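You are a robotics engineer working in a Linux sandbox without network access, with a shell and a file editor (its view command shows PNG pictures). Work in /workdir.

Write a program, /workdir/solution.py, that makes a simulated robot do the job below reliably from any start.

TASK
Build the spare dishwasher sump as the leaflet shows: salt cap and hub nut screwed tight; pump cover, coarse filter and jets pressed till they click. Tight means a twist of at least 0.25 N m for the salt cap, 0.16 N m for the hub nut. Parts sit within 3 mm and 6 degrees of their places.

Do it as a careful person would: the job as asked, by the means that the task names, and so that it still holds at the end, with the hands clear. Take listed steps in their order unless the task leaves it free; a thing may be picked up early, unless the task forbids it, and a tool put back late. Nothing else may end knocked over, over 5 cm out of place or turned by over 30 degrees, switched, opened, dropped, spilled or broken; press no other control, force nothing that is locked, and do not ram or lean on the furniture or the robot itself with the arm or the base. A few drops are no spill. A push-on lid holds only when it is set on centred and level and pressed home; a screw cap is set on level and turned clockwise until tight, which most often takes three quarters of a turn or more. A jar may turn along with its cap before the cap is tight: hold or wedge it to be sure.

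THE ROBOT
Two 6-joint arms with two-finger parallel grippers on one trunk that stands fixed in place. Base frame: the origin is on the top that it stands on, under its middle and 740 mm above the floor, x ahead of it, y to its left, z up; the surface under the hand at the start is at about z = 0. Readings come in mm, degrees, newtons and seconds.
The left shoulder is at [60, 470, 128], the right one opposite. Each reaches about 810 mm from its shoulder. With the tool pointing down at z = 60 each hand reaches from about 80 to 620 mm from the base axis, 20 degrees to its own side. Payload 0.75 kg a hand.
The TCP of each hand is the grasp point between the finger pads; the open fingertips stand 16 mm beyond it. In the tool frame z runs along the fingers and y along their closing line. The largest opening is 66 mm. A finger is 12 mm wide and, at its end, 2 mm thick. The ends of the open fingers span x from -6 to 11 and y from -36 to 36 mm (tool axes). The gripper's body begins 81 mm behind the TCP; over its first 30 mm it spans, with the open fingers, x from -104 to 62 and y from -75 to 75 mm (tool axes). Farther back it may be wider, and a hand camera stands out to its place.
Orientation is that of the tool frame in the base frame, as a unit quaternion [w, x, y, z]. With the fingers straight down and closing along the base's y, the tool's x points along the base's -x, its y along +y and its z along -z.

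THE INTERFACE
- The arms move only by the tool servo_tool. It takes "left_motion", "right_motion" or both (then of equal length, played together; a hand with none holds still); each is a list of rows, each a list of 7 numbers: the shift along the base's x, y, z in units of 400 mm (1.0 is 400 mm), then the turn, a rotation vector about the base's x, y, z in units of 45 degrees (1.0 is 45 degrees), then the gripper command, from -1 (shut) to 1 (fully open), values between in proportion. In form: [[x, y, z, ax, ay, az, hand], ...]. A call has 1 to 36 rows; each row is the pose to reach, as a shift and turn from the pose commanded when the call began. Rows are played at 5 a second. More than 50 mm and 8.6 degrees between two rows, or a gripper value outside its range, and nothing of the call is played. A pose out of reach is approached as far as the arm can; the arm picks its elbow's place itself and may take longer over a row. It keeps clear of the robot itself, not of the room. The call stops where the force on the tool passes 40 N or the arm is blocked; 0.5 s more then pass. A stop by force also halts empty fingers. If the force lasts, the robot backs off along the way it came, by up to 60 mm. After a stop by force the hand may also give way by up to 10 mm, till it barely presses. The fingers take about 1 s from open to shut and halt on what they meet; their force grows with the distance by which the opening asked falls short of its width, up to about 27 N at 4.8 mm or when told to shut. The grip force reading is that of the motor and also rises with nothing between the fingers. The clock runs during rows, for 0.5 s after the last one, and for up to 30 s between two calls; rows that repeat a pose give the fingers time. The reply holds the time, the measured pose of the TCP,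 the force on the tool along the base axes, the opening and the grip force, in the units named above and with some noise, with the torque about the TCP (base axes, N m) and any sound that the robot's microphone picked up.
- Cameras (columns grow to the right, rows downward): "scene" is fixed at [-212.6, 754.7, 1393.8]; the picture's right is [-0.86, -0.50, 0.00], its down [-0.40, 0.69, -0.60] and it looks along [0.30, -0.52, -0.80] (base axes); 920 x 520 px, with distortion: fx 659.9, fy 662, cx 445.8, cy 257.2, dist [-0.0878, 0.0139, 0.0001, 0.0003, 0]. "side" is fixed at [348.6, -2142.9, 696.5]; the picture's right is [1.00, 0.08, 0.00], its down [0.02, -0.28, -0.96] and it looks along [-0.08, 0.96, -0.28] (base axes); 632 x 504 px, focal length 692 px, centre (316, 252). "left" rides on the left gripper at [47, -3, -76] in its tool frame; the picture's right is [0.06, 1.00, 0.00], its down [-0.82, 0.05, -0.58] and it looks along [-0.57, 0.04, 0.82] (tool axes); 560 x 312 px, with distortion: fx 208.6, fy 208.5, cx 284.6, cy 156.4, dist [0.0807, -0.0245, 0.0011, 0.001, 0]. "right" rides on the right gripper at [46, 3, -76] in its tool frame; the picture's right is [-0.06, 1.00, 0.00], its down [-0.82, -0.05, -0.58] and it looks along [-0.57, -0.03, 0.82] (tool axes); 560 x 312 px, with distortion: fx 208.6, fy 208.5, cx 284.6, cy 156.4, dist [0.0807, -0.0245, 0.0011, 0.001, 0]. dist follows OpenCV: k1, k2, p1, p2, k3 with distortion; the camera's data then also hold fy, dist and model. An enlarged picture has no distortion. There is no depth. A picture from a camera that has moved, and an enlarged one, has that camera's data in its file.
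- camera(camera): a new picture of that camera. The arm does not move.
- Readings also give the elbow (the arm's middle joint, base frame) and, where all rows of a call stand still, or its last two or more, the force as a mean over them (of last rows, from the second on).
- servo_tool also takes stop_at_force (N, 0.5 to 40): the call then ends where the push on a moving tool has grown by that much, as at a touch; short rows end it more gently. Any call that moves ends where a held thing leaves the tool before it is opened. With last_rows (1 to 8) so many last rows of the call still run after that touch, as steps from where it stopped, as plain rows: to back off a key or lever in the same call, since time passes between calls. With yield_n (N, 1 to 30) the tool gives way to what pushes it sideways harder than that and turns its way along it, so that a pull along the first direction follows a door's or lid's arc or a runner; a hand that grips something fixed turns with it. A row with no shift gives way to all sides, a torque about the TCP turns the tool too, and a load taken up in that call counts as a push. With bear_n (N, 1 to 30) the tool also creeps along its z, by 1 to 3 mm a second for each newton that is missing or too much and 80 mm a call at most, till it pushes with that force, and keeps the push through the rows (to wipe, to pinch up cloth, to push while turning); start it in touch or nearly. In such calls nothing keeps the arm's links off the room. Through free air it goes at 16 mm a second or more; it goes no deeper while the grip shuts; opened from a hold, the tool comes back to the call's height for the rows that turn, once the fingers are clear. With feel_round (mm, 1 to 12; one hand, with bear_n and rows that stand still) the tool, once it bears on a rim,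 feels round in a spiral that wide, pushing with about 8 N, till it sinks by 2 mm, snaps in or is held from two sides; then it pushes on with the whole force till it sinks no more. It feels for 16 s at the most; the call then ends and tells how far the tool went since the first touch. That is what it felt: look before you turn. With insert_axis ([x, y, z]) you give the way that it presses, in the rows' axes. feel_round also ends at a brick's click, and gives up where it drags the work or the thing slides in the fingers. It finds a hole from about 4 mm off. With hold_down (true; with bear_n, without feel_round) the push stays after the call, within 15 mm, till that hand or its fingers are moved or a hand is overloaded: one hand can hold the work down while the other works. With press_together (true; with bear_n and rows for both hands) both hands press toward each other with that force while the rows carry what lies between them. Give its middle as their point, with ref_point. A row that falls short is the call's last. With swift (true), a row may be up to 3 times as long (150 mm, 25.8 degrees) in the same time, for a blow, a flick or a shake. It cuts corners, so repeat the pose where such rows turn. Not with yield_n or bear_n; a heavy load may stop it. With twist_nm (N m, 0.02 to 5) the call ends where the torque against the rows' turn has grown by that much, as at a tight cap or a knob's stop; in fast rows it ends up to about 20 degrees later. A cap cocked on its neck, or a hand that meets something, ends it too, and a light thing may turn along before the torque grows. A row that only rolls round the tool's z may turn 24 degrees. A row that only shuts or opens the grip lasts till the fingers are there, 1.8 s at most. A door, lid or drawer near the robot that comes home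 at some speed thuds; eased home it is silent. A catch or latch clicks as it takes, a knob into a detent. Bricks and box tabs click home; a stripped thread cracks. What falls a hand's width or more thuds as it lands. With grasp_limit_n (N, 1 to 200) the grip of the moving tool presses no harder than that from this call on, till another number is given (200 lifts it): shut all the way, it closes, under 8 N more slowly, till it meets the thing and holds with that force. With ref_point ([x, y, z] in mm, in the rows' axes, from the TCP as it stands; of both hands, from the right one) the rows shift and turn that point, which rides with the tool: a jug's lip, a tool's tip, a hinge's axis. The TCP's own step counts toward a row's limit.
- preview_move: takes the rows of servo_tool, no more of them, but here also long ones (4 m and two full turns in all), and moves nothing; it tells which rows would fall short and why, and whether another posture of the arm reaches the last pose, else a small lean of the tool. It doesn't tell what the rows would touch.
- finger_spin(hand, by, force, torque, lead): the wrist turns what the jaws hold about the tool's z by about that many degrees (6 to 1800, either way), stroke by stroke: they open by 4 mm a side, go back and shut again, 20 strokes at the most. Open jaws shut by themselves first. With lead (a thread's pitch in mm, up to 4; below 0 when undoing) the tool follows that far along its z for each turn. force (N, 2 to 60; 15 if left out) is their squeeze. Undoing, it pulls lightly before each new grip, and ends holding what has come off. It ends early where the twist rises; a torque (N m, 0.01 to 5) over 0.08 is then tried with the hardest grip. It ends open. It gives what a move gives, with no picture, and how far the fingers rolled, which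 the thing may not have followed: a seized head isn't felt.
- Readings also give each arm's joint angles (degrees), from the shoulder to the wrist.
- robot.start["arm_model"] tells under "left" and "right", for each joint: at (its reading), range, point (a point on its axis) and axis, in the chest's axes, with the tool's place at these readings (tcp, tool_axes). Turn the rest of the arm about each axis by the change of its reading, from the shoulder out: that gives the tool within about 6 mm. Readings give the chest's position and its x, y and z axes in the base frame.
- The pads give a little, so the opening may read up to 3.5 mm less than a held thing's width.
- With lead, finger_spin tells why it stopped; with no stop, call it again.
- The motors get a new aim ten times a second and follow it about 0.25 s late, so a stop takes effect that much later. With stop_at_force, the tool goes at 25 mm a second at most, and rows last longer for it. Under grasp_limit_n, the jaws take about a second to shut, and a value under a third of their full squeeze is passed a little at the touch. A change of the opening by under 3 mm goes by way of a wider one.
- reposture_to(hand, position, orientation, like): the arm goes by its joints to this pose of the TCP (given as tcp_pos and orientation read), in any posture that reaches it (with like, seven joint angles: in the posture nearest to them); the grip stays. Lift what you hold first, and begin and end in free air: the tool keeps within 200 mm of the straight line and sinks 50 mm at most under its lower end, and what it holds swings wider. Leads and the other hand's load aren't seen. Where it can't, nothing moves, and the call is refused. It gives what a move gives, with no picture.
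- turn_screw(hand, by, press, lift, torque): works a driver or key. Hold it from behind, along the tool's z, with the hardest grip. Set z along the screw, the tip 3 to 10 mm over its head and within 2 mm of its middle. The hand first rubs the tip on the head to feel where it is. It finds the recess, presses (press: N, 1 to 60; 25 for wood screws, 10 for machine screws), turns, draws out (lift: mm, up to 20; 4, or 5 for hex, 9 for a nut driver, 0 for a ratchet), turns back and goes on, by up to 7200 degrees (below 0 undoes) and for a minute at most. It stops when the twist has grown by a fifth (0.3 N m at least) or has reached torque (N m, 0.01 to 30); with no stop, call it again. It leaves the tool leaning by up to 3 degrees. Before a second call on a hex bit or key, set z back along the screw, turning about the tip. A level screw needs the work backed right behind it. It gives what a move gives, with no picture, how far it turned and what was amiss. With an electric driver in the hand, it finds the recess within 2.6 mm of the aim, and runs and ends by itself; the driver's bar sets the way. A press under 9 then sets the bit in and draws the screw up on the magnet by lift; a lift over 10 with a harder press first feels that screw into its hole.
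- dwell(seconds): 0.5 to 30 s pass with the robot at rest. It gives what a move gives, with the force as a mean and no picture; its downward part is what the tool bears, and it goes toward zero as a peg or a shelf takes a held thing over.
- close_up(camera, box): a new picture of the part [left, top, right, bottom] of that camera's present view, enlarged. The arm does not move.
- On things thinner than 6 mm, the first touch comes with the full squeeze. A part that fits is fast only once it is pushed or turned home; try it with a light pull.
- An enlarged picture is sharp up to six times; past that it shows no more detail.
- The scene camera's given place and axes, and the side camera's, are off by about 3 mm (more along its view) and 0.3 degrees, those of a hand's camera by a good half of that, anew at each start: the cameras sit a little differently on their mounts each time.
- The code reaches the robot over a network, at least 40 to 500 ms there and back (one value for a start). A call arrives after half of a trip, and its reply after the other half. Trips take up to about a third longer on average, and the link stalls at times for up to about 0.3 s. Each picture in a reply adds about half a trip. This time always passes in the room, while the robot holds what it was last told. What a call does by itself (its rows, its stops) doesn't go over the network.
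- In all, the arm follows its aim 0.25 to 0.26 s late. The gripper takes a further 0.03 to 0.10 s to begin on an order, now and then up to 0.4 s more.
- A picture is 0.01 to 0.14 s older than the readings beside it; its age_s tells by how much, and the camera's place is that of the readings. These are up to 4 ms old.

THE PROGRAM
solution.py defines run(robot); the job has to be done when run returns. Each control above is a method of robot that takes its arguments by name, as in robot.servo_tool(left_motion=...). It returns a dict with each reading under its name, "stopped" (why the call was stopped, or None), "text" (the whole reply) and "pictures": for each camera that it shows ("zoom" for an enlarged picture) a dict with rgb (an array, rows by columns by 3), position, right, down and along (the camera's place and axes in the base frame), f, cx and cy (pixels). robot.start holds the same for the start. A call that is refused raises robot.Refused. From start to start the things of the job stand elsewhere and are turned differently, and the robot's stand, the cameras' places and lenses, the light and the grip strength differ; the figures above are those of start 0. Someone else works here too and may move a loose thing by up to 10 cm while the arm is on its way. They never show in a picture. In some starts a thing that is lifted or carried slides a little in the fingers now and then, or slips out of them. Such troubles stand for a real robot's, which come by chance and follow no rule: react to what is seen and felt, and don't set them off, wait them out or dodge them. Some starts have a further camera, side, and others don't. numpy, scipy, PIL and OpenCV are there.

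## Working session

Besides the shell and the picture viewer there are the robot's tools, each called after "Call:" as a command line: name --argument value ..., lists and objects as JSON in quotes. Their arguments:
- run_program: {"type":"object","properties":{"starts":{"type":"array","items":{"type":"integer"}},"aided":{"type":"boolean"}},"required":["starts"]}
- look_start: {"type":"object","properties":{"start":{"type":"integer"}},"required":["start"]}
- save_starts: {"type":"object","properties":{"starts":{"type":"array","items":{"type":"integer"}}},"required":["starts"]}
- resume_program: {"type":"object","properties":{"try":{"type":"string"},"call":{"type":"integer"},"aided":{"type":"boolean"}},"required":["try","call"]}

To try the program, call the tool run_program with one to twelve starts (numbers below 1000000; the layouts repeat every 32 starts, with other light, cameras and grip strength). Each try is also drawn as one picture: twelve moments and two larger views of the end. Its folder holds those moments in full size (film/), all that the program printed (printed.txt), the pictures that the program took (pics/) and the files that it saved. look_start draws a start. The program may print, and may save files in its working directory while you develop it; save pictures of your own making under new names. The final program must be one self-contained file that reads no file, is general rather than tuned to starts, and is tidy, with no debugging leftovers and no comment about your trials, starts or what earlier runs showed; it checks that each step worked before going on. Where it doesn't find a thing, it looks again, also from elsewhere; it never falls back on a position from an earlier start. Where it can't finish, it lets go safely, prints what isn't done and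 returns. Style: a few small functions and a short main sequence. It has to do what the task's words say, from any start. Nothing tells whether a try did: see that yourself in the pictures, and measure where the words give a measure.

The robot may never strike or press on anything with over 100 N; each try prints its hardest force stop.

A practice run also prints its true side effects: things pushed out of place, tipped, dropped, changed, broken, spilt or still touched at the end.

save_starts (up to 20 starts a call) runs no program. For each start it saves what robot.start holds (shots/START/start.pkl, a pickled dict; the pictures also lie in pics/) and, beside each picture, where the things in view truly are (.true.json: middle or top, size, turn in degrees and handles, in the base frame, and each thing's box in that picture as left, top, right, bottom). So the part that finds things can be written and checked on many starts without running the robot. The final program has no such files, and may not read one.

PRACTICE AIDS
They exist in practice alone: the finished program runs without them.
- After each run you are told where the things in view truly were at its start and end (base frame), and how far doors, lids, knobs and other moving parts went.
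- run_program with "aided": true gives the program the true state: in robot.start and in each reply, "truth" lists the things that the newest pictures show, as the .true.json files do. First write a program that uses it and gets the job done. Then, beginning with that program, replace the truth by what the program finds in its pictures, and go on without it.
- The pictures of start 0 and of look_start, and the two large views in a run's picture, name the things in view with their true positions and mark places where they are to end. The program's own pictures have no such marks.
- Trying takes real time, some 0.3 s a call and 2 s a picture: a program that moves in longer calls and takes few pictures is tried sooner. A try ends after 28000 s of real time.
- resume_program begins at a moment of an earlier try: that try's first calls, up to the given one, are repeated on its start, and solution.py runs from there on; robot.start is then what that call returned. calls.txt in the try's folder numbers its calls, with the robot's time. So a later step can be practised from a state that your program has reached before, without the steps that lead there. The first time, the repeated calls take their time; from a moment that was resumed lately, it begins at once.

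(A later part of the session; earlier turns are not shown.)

```bash
cd /workdir && ls && wc -l src/*.py && cat src/f_hand.py
```

```text
dev
mk.py
pics
runs
shots
solution.py
src
start0
tests
tmp
  240 src/a_vision.py
  107 src/b_models.py
  169 src/c_arm.py
  129 src/d_look.py
  147 src/e_move.py
  310 src/f_hand.py
  118 src/y_steps.py
 1220 total


# ---------------------------------------------------------------- picking a part up

def box(part, place, margin=8):
    """The corners of a box round the part at that place."""
    low, high = part.shape.low - margin, part.shape.high + margin
    return carry(place, np.array(prism(rectangle(low[0], high[0], low[1], high[1]), 0, high[2] - margin)))


def grasp(part, lean=0):
    """The tool's pose in the frame of the gripped part. A part that is screwed on lies on the tool's axis."""
    _, height, along, turn = part.hold
    return pose(0, along, height + 6, rz=turn) @ pose(ry=180 + lean) @ pose(0 if part.twist else -2.8, 0, -10)


def best_turn(bench, arm, part, place, tool, rise):
    """The cost and the part's pose for the handiest way round that the tool can stand at the part."""
    turned = [place @ pose(rz=yaw) for yaw in range(0, 360, 15 if part.round else 180)]
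    costs = [awkwardness(bench, arm, p @ tool, rise, min(part.hold.width + 14, 66), [part]) for p in turned]
    return min(costs), turned[int(np.argmin(costs))]


def seat_cost(bench, arm, part, seat, tool, rise):
    """The cost of bringing the part to a seat. A part that is screwed on must also be in reach with the tool upright."""
    return max(best_turn(bench, arm, part, seat, way, rise)[0] for way in ([tool, grasp(part)] if part.twist else [tool]))


def plan(bench, part, seat, rise):
    """The cost, the arm and the lean for taking the part to a seat in one go."""
    options = []
    for lean in 0, 12, -12, 24, -24:
        for arm in bench.arms:
            cost = best_turn(bench, arm, part, part.pose, grasp(part, lean), 60)[0] + abs(lean) / (1 if part.twist else 3)
            if cost < np.inf:
                options.append((cost + seat_cost(bench, arm, part, seat, grasp(part, lean), rise), arm, lean))
        if options and min(option[0] for option in options) < 18 + abs(lean):
            break
    return min(options, key=lambda option: option[0], default=(np.inf, None, 0))


def holds(arm, part):
    return arm.opening == 0 and abs(arm.gap - part.hold.width + 1.3) < 2.5


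def grip_part(arm, part):
    """Shuts the fingers on the part, which then rides on the hand."""
    arm.grip(0, grasp_limit_n=200)
    if not holds(arm, part):
        raise Trouble(f"the {part.name} is not in the fingers")
    part.put(part.pose, arm)
    part.local[1, 3] -= (part.local @ pose(0, part.hold.along))[1, 3]


def sight(bench, arm, part, least):
    """Measures a standing part from the hand, and returns how far it is from where it was thought to be."""
    view, before = arm.shoot(box(part, part.pose, 16)), part.pose
    shifts = (1, 1, 0.5 if part.fitted else 4) if part.carrier else (4, 4, 0.5)
    place, quality = bench.measure(part, view, before, (*shifts, 0, 0, 0 if part.round else 2))
    say('look%d' % (least * 100), part.name, between(part.pose, place), round(quality, 2))
    if quality > least:
        part.put(place if part.carrier else raised(place, (before - place)[2, 3]), part.carrier)
    elif not part.fitted:
        part.misses.append(before)
        lose(part)
        raise Trouble(f"the {part.name} is not where it was")
    return norm((part.pose - before)[:2, 3])


def pick(bench, arm, part, lean):
    """Comes down on the part and grips it. It is watched all the way, as someone may move it."""
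    tool, over = grasp(part, lean), part.shape.high[2] - part.hold.height
    part.put(best_turn(bench, arm, part, part.pose, tool, 60)[1], part.carrier)
    park(bench, *(other for other in bench.arms if other is not arm))
    arm.failures.append(part.pose @ tool)
    arm.grip(66)
    travel(bench, arm, raised(part.pose @ tool, 55))
    if part.carrier:
        bench.calibrate(arm, arm.shoot(), 1.5)
    sight(bench, arm, part, 0.43)
    arm.grip(part.hold.width + 14)
    arm.go(raised(part.pose @ tool, over + 15))
    if sight(bench, arm, part, 0.36) > 5:
        raise Trouble(f"the {part.name} has moved")
    lower(arm, part.pose @ tool, over - 4)
    if sight(bench, arm, part, 0.33) > 3 or (arm.pose - part.pose @ tool)[2, 3] > 3:
        raise Trouble(f"the fingers did not get round the {part.name}")
    grip_part(arm, part)
    arm.failures.pop()


def lose(part):
    """Forgets the part's place; the search for it will begin there."""
    part.last = part.pose[:3, 3] * [1, 1, 0]
    part.put(None)


def let_go(arm, part):
    """Eases off without pulling, opens the fingers and draws them up."""
    for _ in range(10):
        if arm.push > 7:
            arm.go(raised(arm.pose, 2))
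    arm.grip(arm.gap + 10)
    lift(arm, 50, 10)


def set_down(bench, arm, part):
    """Stands the held part on the freest spot of the table that both hands reach."""
    spots = [pose(x, y) for x in (175, 195, 215) for y in range(-80, 81, 20)]
    spot = max(spots, key=lambda p: min(50, *(clearance(part.shape, p, other) for other in bench.others(part, *bench.arms))) - abs(p[1, 3]) / 8)
    target = best_turn(bench, arm, part, spot, inv(part.local), 30)[1] @ inv(part.local)
    travel(bench, arm, raised(target, 25))
    check_hold(bench, arm, part, arm.shoot(box(part, part.pose)))
    lower(arm, pose(*spot[:2, 3], -10, rz=between(spot, part.pose)[5]) @ inv(part.local), 22)
    part.put(pose(*part.pose[:2, 3], rz=between(spot, part.pose)[5]))
    let_go(arm, part)


def fetch(bench, step):
    """Returns an arm that holds the part and can take it to its seat. If need be, the other arm passes it on."""
    part = step.part
    for _ in range(3):
        if part.carrier in bench.arms:
            if seat_cost(bench, part.carrier, part, step.seat, inv(part.local), step.rise) < 200:
                return part.carrier
            set_down(bench, part.carrier, part)
        if part.pose is None:
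            find(bench, part)
        for hold in part.holds:
            part.hold = hold
            cost, arm, lean = plan(bench, part, step.seat, step.rise)
            if cost > 80 and (relay := plan(bench, part, pose(195, 0), 30))[0] + 70 < cost:
                cost, arm, lean = relay
            if cost < 80:
                break
        if cost == np.inf:
            break
        say('PLAN', part.name, round(cost, 1), arm.name, lean)
        pick(bench, arm, part, lean)
        lift(arm, 35)
    raise Trouble(f"no hand can take the {part.name} to its seat")


# ---------------------------------------------------------------- fitting a part

def check_hold(bench, arm, part, view):
    """Measures how the part lies in the fingers, where it may have slid."""
    if not holds(arm, part):
        raise Trouble(f"the {part.name} has slipped out")
    fits = [bench.measure(part, view, part.pose, spread, arm.pose) for spread in ((1.5, 0.4, 1, 0.4, 1, 0.4), (4, 0.5, 4, 0.5, 6, 1))]
    place, quality = fits[1] if fits[1][1] > fits[0][1] + 0.07 else fits[0]
    say('hold', part.name, arm.gap, between(part.local, inv(arm.pose) @ place), [round(float(f[1]), 2) for f in fits])
    part.put(place, arm)


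def check_spray_arm(bench, view, turn):
    """Measures the spray arm on its spindle, where it may have turned that far. Returns whether it was seen."""
    place, quality = bench.measure(bench.spray, view, bench.spray.pose, (0.5, 0.5, 0.5, 0.2, 0.2, turn))
    say('spray', between(bench.base.pose, place), round(quality, 2))
    if quality > 0.35:
        bench.spray.put(place, bench.base)
    return quality > 0.35


def find_spray_arm(bench):
    """Finds from the scene camera how far the spray arm has swung round."""
    spray = bench.spray
    park(bench, *bench.arms)
    view = bench.scene.shoot(box(spray, spray.pose, 100))
    fits = [bench.measure(spray, view, spray.pose @ pose(rz=yaw), (4, 4, 0, 0, 0, 4)) for yaw in range(-90, 90, 10)]
    place = max(fits, key=lambda found: found[1])[0]
    say('swung', between(spray.pose, place), [round(float(f[1]), 2) for f in fits])
    spray.put(spray.pose @ pose(rz=between(spray.pose, place)[5]), bench.base)


def look_at_seat(bench, arm, step):
    """Brings the hand's readings, the base, the spray arm and the held part up to date."""
    part, view = step.part, arm.shoot()
    if not bench.calibrate(arm, view, 1.5) and not bench.calibrate(arm, view, 6):
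        find_base(bench)
        raise Trouble("the base was not where it had been")
    if step.carrier is bench.spray:
        check_spray_arm(bench, view, 3)
    view = arm.shoot(np.vstack([box(part, part.pose), box(part, raised(step.seat, step.lead))]))
    if step.carrier is bench.spray:
        check_spray_arm(bench, view, 0.5)
    else:
        bench.calibrate(arm, view, 0.3)
    check_hold(bench, arm, part, view)


def insert(bench, arm, step):
    """Brings the held part over its seat, lines it up by sight and lets it down until it sits, or has clicked."""
    def entered():
        return (part.pose - step.seat)[2, 3] < step.lead - max(2.5, step.lead / 5)

    def home():
        return "snap" in arm.heard if step.clicks else entered() if part.twist else (part.pose - step.seat)[2, 3] < 2.5

    part = step.part
    turn = inv(step.seat) @ best_turn(bench, arm, part, step.seat, inv(part.local), step.rise)[1]
    over = raised(step.seat @ turn @ inv(part.local), step.rise)
    aside = -18 * over[:2, 0] if step.carrier is bench.spray else (0, 0)    # a jet would hide its peg
    travel(bench, arm, pose(*aside) @ over)
    look_at_seat(bench, arm, step)
    if any(aside):
        arm.go(raised(step.seat @ turn @ inv(part.local), step.rise - 3))
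    below = raised(step.seat @ turn @ inv(part.local), -15)
    lower(arm, below, step.lead + 12.5)
    if not home() and not entered():
        say('RIM', part.name, between(step.seat @ turn, part.pose), arm.push)
        arm.play([arm.joints] * 2, bear_n=8, feel_round=4)
        say('felt', between(step.seat @ turn, part.pose), arm.push, arm.reply['text'][-300:])
    if not home() and entered():
        say('HARDER', part.name, between(step.seat @ turn, part.pose), arm.push)
        lower(arm, below, 99, force=16 if step.clicks else 10)
    say('seated', part.name, between(step.seat @ turn, part.pose), round(arm.push, 1), arm.heard)
    if not home() or not holds(arm, part):
        raise Trouble(f"the {part.name} did not go home")


def roll(arm, angle, shift=(0, 0, 0), rows=1, **options):
    """Turns the tool clockwise about its own axis, in at least that many rows, and shifts it meanwhile."""
    shares = np.linspace(0, 1, max(rows, int(angle / 7) + 1) + 1)[1:]
    arm.play([arm.joints_for(pose(*share * np.array(shift)) @ arm.pose @ pose(rz=share * angle)) for share in shares], **options)
    say('roll', round(angle, 1), round(arm.joints[5], 1), round(arm.twist, 3), arm.force, arm.pose[:3, 3], arm.gap, arm.heard)


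def regrip(bench, arm, step):
    """Lets go of a part on its thread, turns the hand back and grips the part again, right on its axis."""
    part = step.part
    part.put(raised(step.seat, (part.pose - step.seat)[2, 3]), bench.base)
    arm.grip(part.hold.width + 12)
    turn = between(part.pose, arm.tool(np.r_[arm.joints[:5], -155]) @ inv(grasp(part)))[5]
    arm.go(part.pose @ pose(rz=turn) @ grasp(part))
    view = arm.shoot()
    bench.calibrate(arm, view, 1.5)
    place, quality = bench.measure(part, view, part.pose, (0.4, 0.4, 2, 0.3, 0.3, 0))
    part.put(raised(step.seat, max(0, (place - step.seat)[2, 3])) @ pose(rz=turn), bench.base)
    for _ in range(5):
        if norm(between(arm.pose, part.pose @ grasp(part)) * [1, 1, 0.25, 0.5, 0.5, 0.1]) > 0.7:
            arm.go(part.pose @ grasp(part))
    say('regrip', between(part.pose @ grasp(part), arm.pose), 'height', round((place - step.seat)[2, 3], 1), round(quality, 2))
    grip_part(arm, part)


def screw(bench, arm, step):
    """Turns the part clockwise until it withstands well over its twist.

    The long strokes are made with a light grip, which slips before the thread is harmed, and draw the base back to where
    it stood, as it slides easily. The last degrees are made one by one.
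    """
    part, anchor, degrees, twists = step.part, step.seat, 0, []
    for _ in range(70):
        if arm.joints[5] > (160 if degrees else 135) or norm(part.local[:2, 3]) > 2 or norm(part.local[:2, 2]) > 0.05:
            regrip(bench, arm, step)
        if degrees:
            roll(arm, 1, grasp_limit_n=200)
            twists.append(arm.twist - part.twist)
            degrees -= arm.twist < 0.7 * part.twist
            if twists[-1] > 0.4 * part.twist + 0.08 or len(twists) > 15 and np.median(twists[-10:]) > 0.08:
                return
        else:
            angle, back = min(160, 158 - arm.joints[5]), np.clip((anchor - arm.pose)[:2, 3] / 2, -2, 2)
            roll(arm, angle, (*back, -angle / 144 - (arm.push < 2)), grasp_limit_n=10, twist_nm=0.13)
            degrees = 12 if arm.reply["stopped"] or arm.twist > 0.16 else 0
        if "crack" in arm.heard:
            break
    raise Trouble(f"the {part.name} does not get tight")


def confirm(bench, arm, step):
    """Checks by sight that the part sits in its seat."""
    part, view = step.part, arm.shoot()
    bench.calibrate(arm, view, 1.5)
    if step.carrier is bench.spray:
        check_spray_arm(bench, view, 2)
    view = arm.shoot(box(part, part.pose))
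    place, quality = bench.measure(part, view, part.pose, (0.7, 0.7, 3, 2, 2, 0 if part.round else 2))
    miss = between(part.pose, place)
    say('check', part.name, miss, round(quality, 2), arm.heard, 'base', between(np.eye(4), bench.base.pose)[[0, 1, 5]])
    if quality < 0.35 or miss[2] > 3.5 or norm(miss[3:5]) > 6 or "pop" in arm.heard:
        part.put(raised(part.pose, max(0, miss[2])), step.carrier)
        raise Trouble(f"the {part.name} does not sit right")


def straighten(bench, step):
    """Turns the spray arm back along the base, if it has swung round."""
    def swing():
        return (between(step.seat, spray.pose)[5] + 90) % 180 - 90

    arm, spray = bench.arms[0], step.part
    spray.hold = spray.holds[0]
    for _ in range(3):
        park(bench, bench.arms[1])
        travel(bench, arm, raised(best_turn(bench, arm, spray, spray.pose, grasp(spray), 60)[1] @ grasp(spray), 70))
        view = arm.shoot()
        bench.calibrate(arm, view, 1.5)
        if not check_spray_arm(bench, view, 5):
            raise Trouble("the spray arm is not where it was")
        if abs(swing()) < 2:
            return
        pick(bench, arm, spray, 0)
        try:
            for _ in range(2):
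                roll(arm, swing(), rows=15)
        finally:
            spray.put(spray.pose, bench.base)
            let_go(arm, spray)
    raise Trouble("the spray arm does not lie along the base")
```

```bash
cd /workdir && cat src/y_steps.py src/c_arm.py
```

```text
# ---------------------------------------------------------------- the job

class Step:
    """A part's seat on its carrier. On its way down the part first meets its guide lead mm above it."""

    def __init__(self, part, carrier, place, lead, clicks=False):
        self.part, self.carrier, self.place, self.lead, self.clicks = part, carrier, pose(*place), lead, clicks
        self.rise = lead + 22 if any(place[:2]) else 154 - place[2]

    @property
    def seat(self):
        return self.carrier.pose @ self.place


def leaflet(bench):
    """The steps in their order."""
    steps = [Step(bench.named(name)[0], bench.base, *rest) for name, *rest in (
        ("pump impeller", (*PUMP, 10), 18), ("pump cover", (*PUMP, 32), 8, True), ("fine filter", (*FILTER, 10), 30),
        ("flat sieve", (*FILTER, 40), 20), ("coarse filter", (*FILTER, 14), 46, True), ("salt seal", (*NECK, 40), 22),
        ("salt cap", (*NECK, 48), 14), ("thrust ring", (0, 0, 82), 37), ("spray arm", (0, 0, 91), 28),
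        ("hub washer", (0, 0, 108), 11), ("hub nut", (0, 0, 118), 14))]
    orange, blue = bench.named("orange jet"), bench.named("blue jet")
    return steps + [Step(jet, bench.spray, (0, y, 16), 8, True) for jet, y in zip([orange[0], *blue, orange[1]], PEGS)]


def prepare(bench):
    """Finds the base and the parts, and the errors of both arms."""
    bench.survey(find_base(bench))
    for arm in reversed(bench.arms):
        tune(bench, arm)
        park(bench, arm)
    for zone in bench.named("zone"):
        zone.put(pose(*np.mean([arm.error[:2] for arm in bench.arms], 0)))
    for part in bench.things:
        if part.pose is None:
            say('MISSING', part.name)
            with contextlib.suppress(Trouble):
                find(bench, part)


def install(bench, step):
    """Fits one part and checks it."""
    part = step.part
    if part.twist and part.carrier is bench.base:
        arm = bench.arms[0]
        pick(bench, arm, part, 0)
    else:
        arm = fetch(bench, step)
        insert(bench, arm, step)
    try:
        if part.twist:
            screw(bench, arm, step)
    finally:
        part.put(step.seat @ pose(rz=0 if part.round else 180 * round(between(step.seat, part.pose)[5] / 180)), step.carrier)
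        let_go(arm, part)
    confirm(bench, arm, step)
    part.fitted = True


def recover(bench, step, afresh):
    """After a mishap, takes the hands up. A part that is still held is kept, or stood on the table to be gripped afresh.

    One that slipped out right over its seat is first looked for there.
    """
    part = step.part
    for arm in bench.arms:
        if part.carrier is arm and not holds(arm, part):
            over_seat = norm((part.pose - step.seat)[:2, 3]) < 8
            lose(part)
            if over_seat:
                part.put(raised(step.seat, 3), step.carrier)
        if part.carrier is not arm and arm.opening == 0:
            arm.grip(max(arm.gap, part.hold.width) + 12)
        if arm.pose[2, 3] < 200:
            lift(arm, 45, 10)
        if part.carrier is arm and afresh:
            set_down(bench, arm, part)
    if afresh and bench.spray.fitted:
        find_spray_arm(bench)


def persist(bench, action, step):
    """Does a step, with new attempts after mishaps. If all of them fail, the part is let go."""
    for attempt in range(10):
        try:
            if attempt:
                recover(bench, step, afresh=attempt % 2 == 0)
            return action(bench, step)
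        except (Trouble, bench.robot.Refused) as trouble:
            print(f"Trying again: {trouble}.")
            say('TROUBLE', trouble)
    for _ in range(3):
        with contextlib.suppress(Trouble, bench.robot.Refused):
            recover(bench, step, afresh=step.part.carrier in bench.arms)
    raise Trouble(f"the {step.part.name} could not be put in its place")


def withdraw(bench):
    """Takes the hands clear of the work."""
    for arm in 2 * bench.arms:
        with contextlib.suppress(Trouble, bench.robot.Refused):
            park(bench, arm)


def run(robot):
    bench = Bench(robot)
    steps = leaflet(bench)
    try:
        prepare(bench)
        for step in steps:
            persist(bench, install, step)
        persist(bench, straighten, next(step for step in steps if step.part is bench.spray))
    except (Trouble, robot.Refused) as trouble:
        print(f"Stopped: {trouble}. Not fitted: {', '.join(step.part.name for step in steps if not step.part.fitted) or 'nothing'}.")
        say('GAVE UP', trouble)
    withdraw(bench)


# ---------------------------------------------------------------- the arms

class Linkage:
    """The kinematics of one arm."""

    def __init__(self, start, side):
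        model, chest, rest = start["arm_model"][side], pose(*start["chest position"]), np.eye(4)
        self.used = [i for i, axis in enumerate(model["axis"]) if any(axis)]
        self.zero, self.limits, axes, points = (np.array(model[key])[self.used] for key in ("at", "range", "axis", "point"))
        self.axes, self.points = axes / norm(axes, axis=1)[:, None], carry(chest, points)
        rest[:3] = np.c_[Rotation.from_matrix(np.transpose(model["tool_axes"])).as_matrix(), model["tcp"]]
        self.rest = chest @ rest

    def frames(self, joints):
        frames = [np.eye(4)]
        for turn, point in zip(self.axes * (joints - self.zero)[:, None], self.points):
            step = pose(0, 0, 0, *turn)
            step[:3, 3] = point - step[:3, :3] @ point
            frames.append(frames[-1] @ step)
        return frames[1:]

    def tool(self, joints):
        return self.frames(joints)[-1] @ self.rest

    def jacobian(self, joints):
        frames = np.array(self.frames(joints))
        axes = np.einsum("nij,nj->ni", frames[:, :3, :3], self.axes)
        levers = (frames[-1] @ self.rest)[:3, 3] - carry(frames, self.points[:, None])[:, 0]
        return np.c_[np.radians(np.cross(axes, levers)), axes].T

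    def solve(self, target, joints):
        """The joint angles near the given ones that put the tool at the target, or None."""
        for _ in range(30):
            miss = between(self.tool(joints), target)
            if norm(miss) < 0.002:
                return joints
            step = np.linalg.solve(self.jacobian(joints), miss)
            joints = joints + step / max(1, abs(step[:5]).max() / 20)
        return None


class Arm(Camera):
    """One arm with its gripper and its camera. Poses are true ones: the readings, corrected by what was seen."""

    # The errors of the readings: of the arm's stand, of its joints, and of the camera's mount.
    DOUBT = np.array([12, 12, 3, 0.2, 0.2, 0.8, 1.2, 0.4, 0.4, 3.5, 3.5, 3.5, 2, 2, 2.5, 0.2, 0.2, 0.2])
    DRIFT = np.array([0.1, 0.1, 0.1, 0, 0, 0, 0.02, 0.02, 0.02, 0.06, 0.06, 0.06, 0, 0, 0, 0, 0, 0])

    def __init__(self, robot, side, rest):
        super().__init__(robot, side)
        self.linkage, self.rest = Linkage(robot.start, side), downward(rest, 0)
        self.shoulder = self.linkage.points[1]
        self.error, self.doubt, self.opening = np.zeros(18), np.diag(self.DOUBT), 66
        self.heard, self.drags, self.lag, self.failures = "", [4], np.zeros(3), []
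        self.note(robot.start)
        self.mount = inv(self.linkage.tool(self.joints)) @ self.whole.pose

    def match(self, reading):
        """Refines the joint readings by that of the tool's pose, which is finer."""
        joints = self.linkage.solve(reading, self.joints)
        self.joints = self.joints if joints is None else joints

    def note(self, reply):
        reading = pose(*reply[self.name + "_tcp_pos"])
        reading[:3, :3] = Rotation.from_quat(np.roll(reply[self.name + "_orientation"], -1)).as_matrix()
        self.joints = np.array(reply[self.name + "_joint angles"])[self.linkage.used]
        self.match(reading)
        self.gap, self.force = reply[self.name + "_finger_gap"], reply[self.name + "_force"]
        self.twist = -reading[:3, 2] @ reply[self.name + "_torque"]
        self.reply, self.heard = reply, self.heard + str(reply.get("heard") or "")

    def tool(self, joints, error=None):
        error = self.error if error is None else error
        return pose(*error[:6]) @ self.linkage.tool(joints + error[6:12])

    @property
    def pose(self):
        return self.tool(self.joints)

    @property
    def shape(self):
        return fingers(round(self.gap))

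    @property
    def push(self):
        """How hard the tool bears down, beyond what friction reads as while it sinks freely."""
        return self.force[2] - np.percentile(self.drags[-8:], 65)

    def eye(self, error=None):
        error = self.error if error is None else error
        return self.tool(self.joints, error) @ pose(*error[12:]) @ self.mount

    def shoot(self, points=None):
        view = super().shoot(points)
        self.match(view.pose @ inv(self.mount))
        view.pose = self.eye()
        return view

    def learn(self, view, outline_at, place, more=0):
        """Corrects the readings by a shape in the newest view, whose pose has so many more unknowns; returns those.

        place(errors, unknowns) is the shape's pose in the camera's frame, and outline_at(...) its visible edges.
        """
        doubt = np.linalg.cholesky(self.doubt @ self.doubt.T + np.diag(self.DRIFT ** 2))
        z, rest, quality = fit(view, lambda z: outline_at(self.error + doubt @ z[:18], z[18:]),
                               lambda z: place(self.error + doubt @ z[:18], z[18:]), 18 + more)
        if quality < 0.4:
            return None
        self.error, self.doubt = self.error + doubt @ z[:18], doubt @ rest[:18, :18]
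        view.pose = self.eye()
        return z[18:]

    def joints_for(self, target, near=None, margin=-180):
        """The joint readings for a true tool pose, that margin inside their ranges, or None where it is out of reach."""
        offsets, (low, high) = self.error[6:12], self.linkage.limits.T
        joints = self.linkage.solve(inv(pose(*self.error[:6])) @ target, (self.joints if near is None else near) + offsets)
        if joints is None:
            return None
        joints = (joints - offsets + 180) % 360 - 180
        return joints if ((joints > low + margin) & (joints < high - margin)).all() else None

    def play(self, path, **options):
        """Plays rows of joint readings, as shifts and turns from where the tool stands.

        The robot turns the pose it was last told, which the tool trails by a small turn, the lag. So the turns' axes
        are tilted by the lag. It is followed from call to call, and drawn toward the usual sag of the wrist.
        """
        if any(joints is None for joints in path):
            raise Trouble(f"the {self.name} arm is at the end of its reach")
        start, lag = self.linkage.tool(self.joints), pose(0, 0, 0, *self.lag)
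        moves = [between(start, self.linkage.tool(q)) for q in path]
        rows = [[*move[:3] / 400, *carry(lag, move[None, 3:])[0] / 45, self.opening / 33 - 1] for move in moves]
        self.note(self.robot.servo_tool(**{self.name + "_motion": np.array(rows).tolist()}, **options))
        sag = -0.7 * self.linkage.jacobian(self.joints)[3:, 4]
        followed = between(self.linkage.tool(self.joints), lag @ self.linkage.tool(path[-1]))[3:]
        self.lag = sag if self.reply["stopped"] or "out of reach" in self.reply["text"] else 0.98 * followed + 0.02 * sag

    def way(self, start, end, step):
        """The poses along a straight line; the tool turns the way its joints allow."""
        ends = [self.joints_for(p) for p in (start, end)]
        if ends[1] is None:
            raise Trouble(f"the {self.name} hand cannot reach {end[:3, 3].round()}")
        ends[0] = self.joints if ends[0] is None else ends[0]
        swept = [self.tool(q) for q in np.linspace(*ends, 9)]
        turn = 8 * max(norm(between(a, b)[3:]) for a, b in zip(swept, swept[1:]))
        count = int(max(norm(between(start, end)[:3]) / step, turn / 6.5)) + 1
        points = np.linspace(start[:, 3], end[:, 3], count + 1)
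        return [np.c_[self.tool(q)[:, :3], point] for q, point in zip(np.linspace(*ends, count + 1), points)][1:]

    def go(self, target, step=35):
        """Moves the tool in a straight line."""
        start, path = self.pose, [self.joints]
        way = self.way(start, target, step)
        for waypoint in way[:26]:
            joints = self.joints_for(waypoint, path[-1])
            path.append(path[-1] if joints is None else joints)
        self.play(path[1:] + path[-1:])
        if self.reply["stopped"] or norm(between(self.pose, self.tool(path[-1]))[:3]) > 35:
            raise Trouble(f"the {self.name} hand was stopped on its way to {target[:3, 3].round()}")
        if (start - self.pose)[2, 3] > 2:
            self.drags.append(self.force[2])
        if len(way) > 26:
            self.go(target, step)

    def grip(self, opening, **options):
        self.opening = float(np.clip(opening, 0, 66))
        self.play([self.joints] * 2, **options)
```

```bash
cd /workdir && cat src/e_move.py src/d_look.py
```

```text
# ---------------------------------------------------------------- getting about

def surroundings(bench, arm, tool, gap, without=()):
    """How far the hand at that pose, its fingers and what they hold lie from each thing near by."""
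    load = [thing for thing in bench.things if thing.carrier is arm]
    movers = [(HAND, tool), (fingers(round(gap)), tool)] + [(thing.shape, tool @ thing.local) for thing in load]
    return np.array([99] + [clearance(shape, place, other) for shape, place in movers
                            for other in bench.others(*bench.arms, *load, *without)])


def awkwardness(bench, arm, tool, rise, gap, without=()):
    """A cost for coming down to a pose from that far above: crowding, a stretched arm and failures there cost more."""
    joints = [arm.joints_for(raised(tool, height), margin=8) for height in (0, rise)]
    if any(q is None or q[2] < 18 for q in joints):
        return np.inf
    room = np.min([surroundings(bench, arm, raised(tool, height), gap, without) for height in (0, rise / 3, rise)], 0)
    strain = max(0, 45 - joints[1][2]) ** 2 / 20 + max(0, joints[0][2] - 140) ** 2 / 20 + abs(joints[0][5]) / 100
    failed = [between(tool, failure) for failure in arm.failures]
    return (np.maximum(0, 14 - room) ** 3).sum() / 100 + strain + sum(12 + 30 * (norm(f[3:]) < 20) for f in failed if norm(f[:3]) < 30)


def handy(arm, tool):
    """Whether the arm reaches the pose without being stretched out."""
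    joints = arm.joints_for(tool, margin=-3)
    return joints is not None and joints[2] > 30


def above(arm, place, height, detour=0):
    """The place at another height, drawn toward the table's middle by the detour and toward the shoulder as needed."""
    place = pose(detour * (300 - place[0, 3]), 0, height - place[2, 3]) @ place
    inward = (arm.shoulder - place[:3, 3]) * [1, 1, 0]
    choices = (pose(*share * inward) @ place for share in np.arange(0, 0.3, 0.02))
    return next((choice for choice in choices if handy(arm, choice)), place)


def lift(arm, rise, step=35):
    arm.go(above(arm, arm.pose, arm.pose[2, 3] + rise), step)


def travel(bench, arm, target):
    """Takes the hand up, across and down to the target, as low as keeps it clear of everything."""
    def room(tool):
        return surroundings(bench, arm, tool, arm.gap).min()

    least = min(5, room(arm.pose) - 3, room(target) - 3)
    heights = np.arange(max(min(arm.pose[2, 3], 290), target[2, 3]), 340, 15) if arm.joints_for(target, margin=2) is not None else []
    for wanted, detour, height in itertools.product((26, 13, least), (0, 0.7), heights):
        stops = [arm.pose, above(arm, arm.pose, height), above(arm, arm.pose, height, detour),
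                 above(arm, target, height, detour), above(arm, target, height), target]
        legs = zip(stops, stops[1:], (least, least, wanted, least, least))
        if all(handy(arm, p) for p in stops[1:-1]) and all(room(p) > gap for a, b, gap in legs for p in arm.way(a, b, 15)):
            for before, stop in zip(stops, stops[1:]):
                if norm(between(before, stop)) > 3:
                    arm.go(stop)
            return
    raise Trouble(f"the {arm.name} hand has no free way to {target[:3, 3].round()}")


def park(bench, *arms):
    """Takes the hands out of the way, and out of the scene camera's view of the parts."""
    for arm in arms:
        if norm(between(arm.pose, arm.rest)) > 25:
            travel(bench, arm, arm.rest)


def lower(arm, target, lead, force=4.5):
    """Lets the tool down to the target in small steps, until it is there, bears that force, skids or hears a snap.

    It is kept lined up until it is lead mm above the target, and then left to follow what guides it.
    """
    arm.heard, lined_up = "", arm.pose
    for call in range(70):
        height = (arm.pose - target)[2, 3]
        if height < 0.8 or "snap" in arm.heard or call and "robot's body" in arm.reply["text"]:
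            break
        if height > lead:
            arm.go(raised(target, max(0, height - np.clip((height - lead - 3) / 3, 2.5, 12))))
            lined_up = arm.pose
        else:
            arm.go(raised(arm.pose, -min(height, 7 if 31 < height < lead - 8 else 3)))
        if arm.push > force and height - (arm.pose - target)[2, 3] < 1.5 or norm((arm.pose - lined_up)[:2, 3]) > 4.5:
            break


def tune(bench, arm, slide=0):
    """Finds the errors of the arm's readings: from its fingers, and from the base as seen in several postures."""
    seen = 0
    for out, height, yaw, lean in 2 * [(440, 230, 0, 0), (470, 200, 70, 0), (470, 200, -70, 0), (380, 170, 0, -15)]:
        middle = bench.base.pose[:3, 3]
        inward = (arm.shoulder - middle) * [1, 1, 0]
        spot = middle + inward * max(1 - out / norm(inward), out < 400 and 0.3) + [0, 0, height]
        travel(bench, arm, downward(spot, np.degrees(np.arctan2(-inward[1], -inward[0])) + yaw, lean))
        view = arm.shoot()
        arm.learn(view, lambda *_: finger_edges(arm.gap), lambda error, _: inv(pose(*error[12:]) @ arm.mount))
        seen += bench.calibrate(arm, view, slide)
        if seen == 4:
            return
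    raise Trouble(f"the {arm.name} hand's camera does not see the base")


def sweep(bench, near, span):
    """Takes pictures all over the table from the hands, beginning near a point; yields the arm and its view."""
    spots = np.array(list(itertools.product((150, 300, 450), range(-380, 300, 150), [0])))
    for spot in sorted(spots, key=lambda spot: norm(spot - near)):
        arm, idle = bench.arms[::1 if spot[1] < 0 else -1]
        out = (spot - arm.shoulder) * [1, 1, 0]
        reach = np.clip(norm(out), 230, 390)
        park(bench, idle)
        travel(bench, arm, downward(arm.shoulder * [1, 1, 0] + out * reach / norm(out) + [0, 0, 250],
                                    *np.degrees(np.arctan2([out[1], reach - norm(out)], [out[0], 330]))))
        yield arm, arm.shoot(around(spot, span))


def find_base(bench):
    """Finds the base from the scene camera or else from the hands. Returns the scene camera's views if they served."""
    def found(views):
        sightings = [(quality, place) for view in views for quality, place in bench.search(base, view)
                     if quality > 0.42 and (base.pose is None or norm(between(base.pose, place)[3:]) < 90)]
        if sightings:
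            base.put(max(sightings, key=lambda sighting: sighting[0])[1])
        return bool(sightings)

    base = bench.base
    park(bench, *bench.arms)
    if found(views := [bench.scene.shoot(around((320, y, 0), 260, 150)) for y in (-80, -320, 140)]):
        return views
    for arm, view in sweep(bench, MIDDLE, 250):
        if found([view]):
            tune(bench, arm, slide=10)
            park(bench, arm)
            return []
    raise Trouble("the base was not found")


def find(bench, part):
    """Looks for a part from the scene camera, then all over the table from the hands."""
    park(bench, *bench.arms)
    if part.last is not None:
        bench.survey([bench.scene.shoot(around(part.last, 120))])
    views = sweep(bench, MIDDLE if part.last is None else part.last, 100)
    while part.pose is None:
        _, view = next(views, (None, None))
        if view is None:
            raise Trouble(f"the {part.name} was not found")
        bench.survey([view])


# ---------------------------------------------------------------- finding and measuring things

class Bench:
    """The robot and all that it knows of the things in front of it."""

    def __init__(self, robot):
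        self.robot, self.scene = robot, Camera(robot, "scene")
        self.arms = [Arm(robot, "right", (290, -425, 270)), Arm(robot, "left", (305, 615, 255))]
        self.things = kit() + keep_out()
        self.base, self.spray = self.things[:2]

    def named(self, name):
        return [thing for thing in self.things if thing.name == name]

    def others(self, *without):
        return [other for other in self.things + self.arms if other not in without and other.pose is not None]

    def visible(self, thing, place, view, eye):
        """The edges of the thing, at that place, that nothing hides in a view from the eye."""
        rows = thing.shape.outline((inv(place) @ eye)[:3, 3])
        rows = rows[view.shows(view.project(carry(inv(eye) @ place, rows[:, :3])))]
        for other in self.others(thing, *self.named("zone")):
            frame = inv(other.pose) @ (view.pose @ inv(eye) if other in self.arms else np.eye(4))
            margin = -0.7 if other is thing.carrier else 1.5
            rows = rows[~other.shape.hides(carry(frame @ place, rows[:, :3]), (frame @ eye)[:3, 3], margin)]
        return rows

    def measure(self, thing, view, guess, spread, frame=None):
        """The thing's pose near the guess, and how well it fits.

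        The spread is that of shifts and turns in the given frame, or in the thing's own.
        """
        frame = guess if frame is None else frame
        spread, rest = np.diag(spread)[:, np.array(spread) > 0], inv(frame) @ guess
        seen = inv(view.pose) @ frame
        z, _, quality = fit(view, lambda z: self.visible(thing, frame @ pose(*spread @ z) @ rest, view, view.pose),
                            lambda z: seen @ pose(*spread @ z) @ rest, spread.shape[1])
        return frame @ pose(*spread @ z) @ rest, quality

    def calibrate(self, arm, view, slide=0.0):
        """Corrects the arm's readings by the base in its newest view, and the base's pose if it may have slid that far."""
        def base_at(z):
            return self.base.pose @ pose(*z[:2] * slide, rz=z[2] * slide / 3)

        z = arm.learn(view, lambda error, z: self.visible(self.base, base_at(z), view, arm.eye(error)),
                      lambda error, z: inv(arm.eye(error)) @ base_at(z), 3)
        if z is not None:
            self.base.put(base_at(z))
        return z is not None

    def search(self, thing, view):
        """The places where the view shows things like this one, with their fit. A lost part may also stand on the base."""
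        spots = np.mgrid[30:660:3, -520:400:3, 0:1].reshape(3, -1).T.astype(float)
        if self.base.pose is not None and thing is not self.base:
            spots[(abs(carry(inv(self.base.pose), spots)) < self.base.shape.high).all(1), 2] = 40
            spots = spots[spots[:, 2] == 0] if thing.last is None else spots
        places = np.tile(np.eye(4), (len(spots), 1, 1))
        places[:, :3, 3] = spots
        camera = inv(view.pose)
        middles = view.project(carry(camera, spots))
        places, middles = places[view.shows(middles)], middles[view.shows(middles)]
        if not len(places):
            return []
        table = np.median(view.read(view.rgb, middles), 0)
        places = places[coloured(thing, view, camera @ places, table) > 0.5]
        if not len(places):
            return []
        eye = view.pose[:3, 3] - places[:, :3, 3].mean(0)
        outline, score = thing.shape.outline(eye), view.scorer(1.3 * view.focal[0] / norm(eye) + 0.3)
        core = outline if thing.round else outline[norm(outline[:, :2], axis=1) < 23]
        places = best_places(score, core, camera, places, 300)
        if not thing.round:
            outline, turns = thing.shape.outline(np.array([0, 0, 1e4])), np.array([pose(rz=yaw) for yaw in range(0, 360, 3)])
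            places = best_places(score, outline[::len(outline) // 150 + 1], camera, (places[:, None] @ turns).reshape(-1, 4, 4), 300)
        solids = [other for other in self.others(thing, *self.arms) if other.fitted and not (other.carrier and thing is self.base)]
        for other in solids:
            places = places[other.shape.gap(carry(inv(other.pose), places[:, :3, 3] + [0, 0, 5])) > 0]
        found = []
        for _ in range(3 + len(self.named(thing.name))):
            if len(places):
                place, quality = self.measure(thing, view, places[0], (2.5, 2.5, 0, 0, 0, 0 if thing.round else 2))
                free = all(clearance(thing.shape, place, other) > -4 for other in solids)
                if free and quality > 0.35 and coloured(thing, view, camera @ place, table) > 0.5:
                    found.append((quality - place[2, 3] / 400, place))
                places = places[norm(places[:, :3, 3] - place[:3, 3], axis=1) > 6 + thing.shape.high[0]]
        return sorted(found, key=lambda sighting: -sighting[0])

    def survey(self, views):
        """Notes where the missing parts seem to lie: the clearest sightings first, and one part at each place."""
        kinds = {thing.name: thing for thing in self.things if thing.pose is None}.values()
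        sightings = [(quality - 0.15 * sum(norm((place - miss)[:3, 3]) < 8 for miss in thing.misses), place, thing.name)
                     for thing in kinds for view in views for quality, place in self.search(thing, view)]
        for quality, place, name in sorted(sightings, key=lambda sighting: -sighting[0]):
            for thing in [thing for thing in self.named(name) if thing.pose is None][:1]:
                rivals = [other for other in self.others(*self.arms) if not other.fitted and overlap(thing, place, other)]
                if quality > max([0.42] + [9 if other.name == name else other.sureness + 0.05 for other in rivals]):
                    for other in rivals:
                        other.put(None)
                    thing.put(place)
                    thing.sureness = quality


def clearance(shape, place, other):
    """About how far a shape at that place lies from another thing."""
    relative = inv(other.pose) @ place
    rough = other.shape.gap(carry(relative, (shape.low + shape.high)[None] / 2))[0] - norm(shape.high - shape.low) / 2
    if rough > 28:
        return rough
    return min(other.shape.gap(carry(relative, shape.cloud)).min(), shape.gap(carry(inv(relative), other.shape.cloud)).min())


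def overlap(thing, place, other):
    return (norm((place - other.pose)[:2, 3]) < max(thing.shape.high[0], other.shape.high[0])
            or clearance(thing.shape, place, other) < -2)


def coloured(thing, view, poses, table):
    """The share of the thing's face, at these poses in the camera's frame, that has its colour."""
    hsv = cv2.cvtColor(view.rgb / np.float32(table + 1), cv2.COLOR_RGB2HSV)
    hsv[..., 0] = (hsv[..., 0] + 60) % 360 - 60
    low, high = np.transpose(thing.colour)
    return view.read(((hsv >= low) & (hsv <= high)).all(2), view.project(carry(poses, thing.face))).mean(-1)


def best_places(score, outline, camera, places, count):
    scores = [score(outline, camera @ chunk) for chunk in np.array_split(places, len(places) // 1000 + 1)]
    return places[np.argsort(-np.concatenate(scores))[:count]]
```

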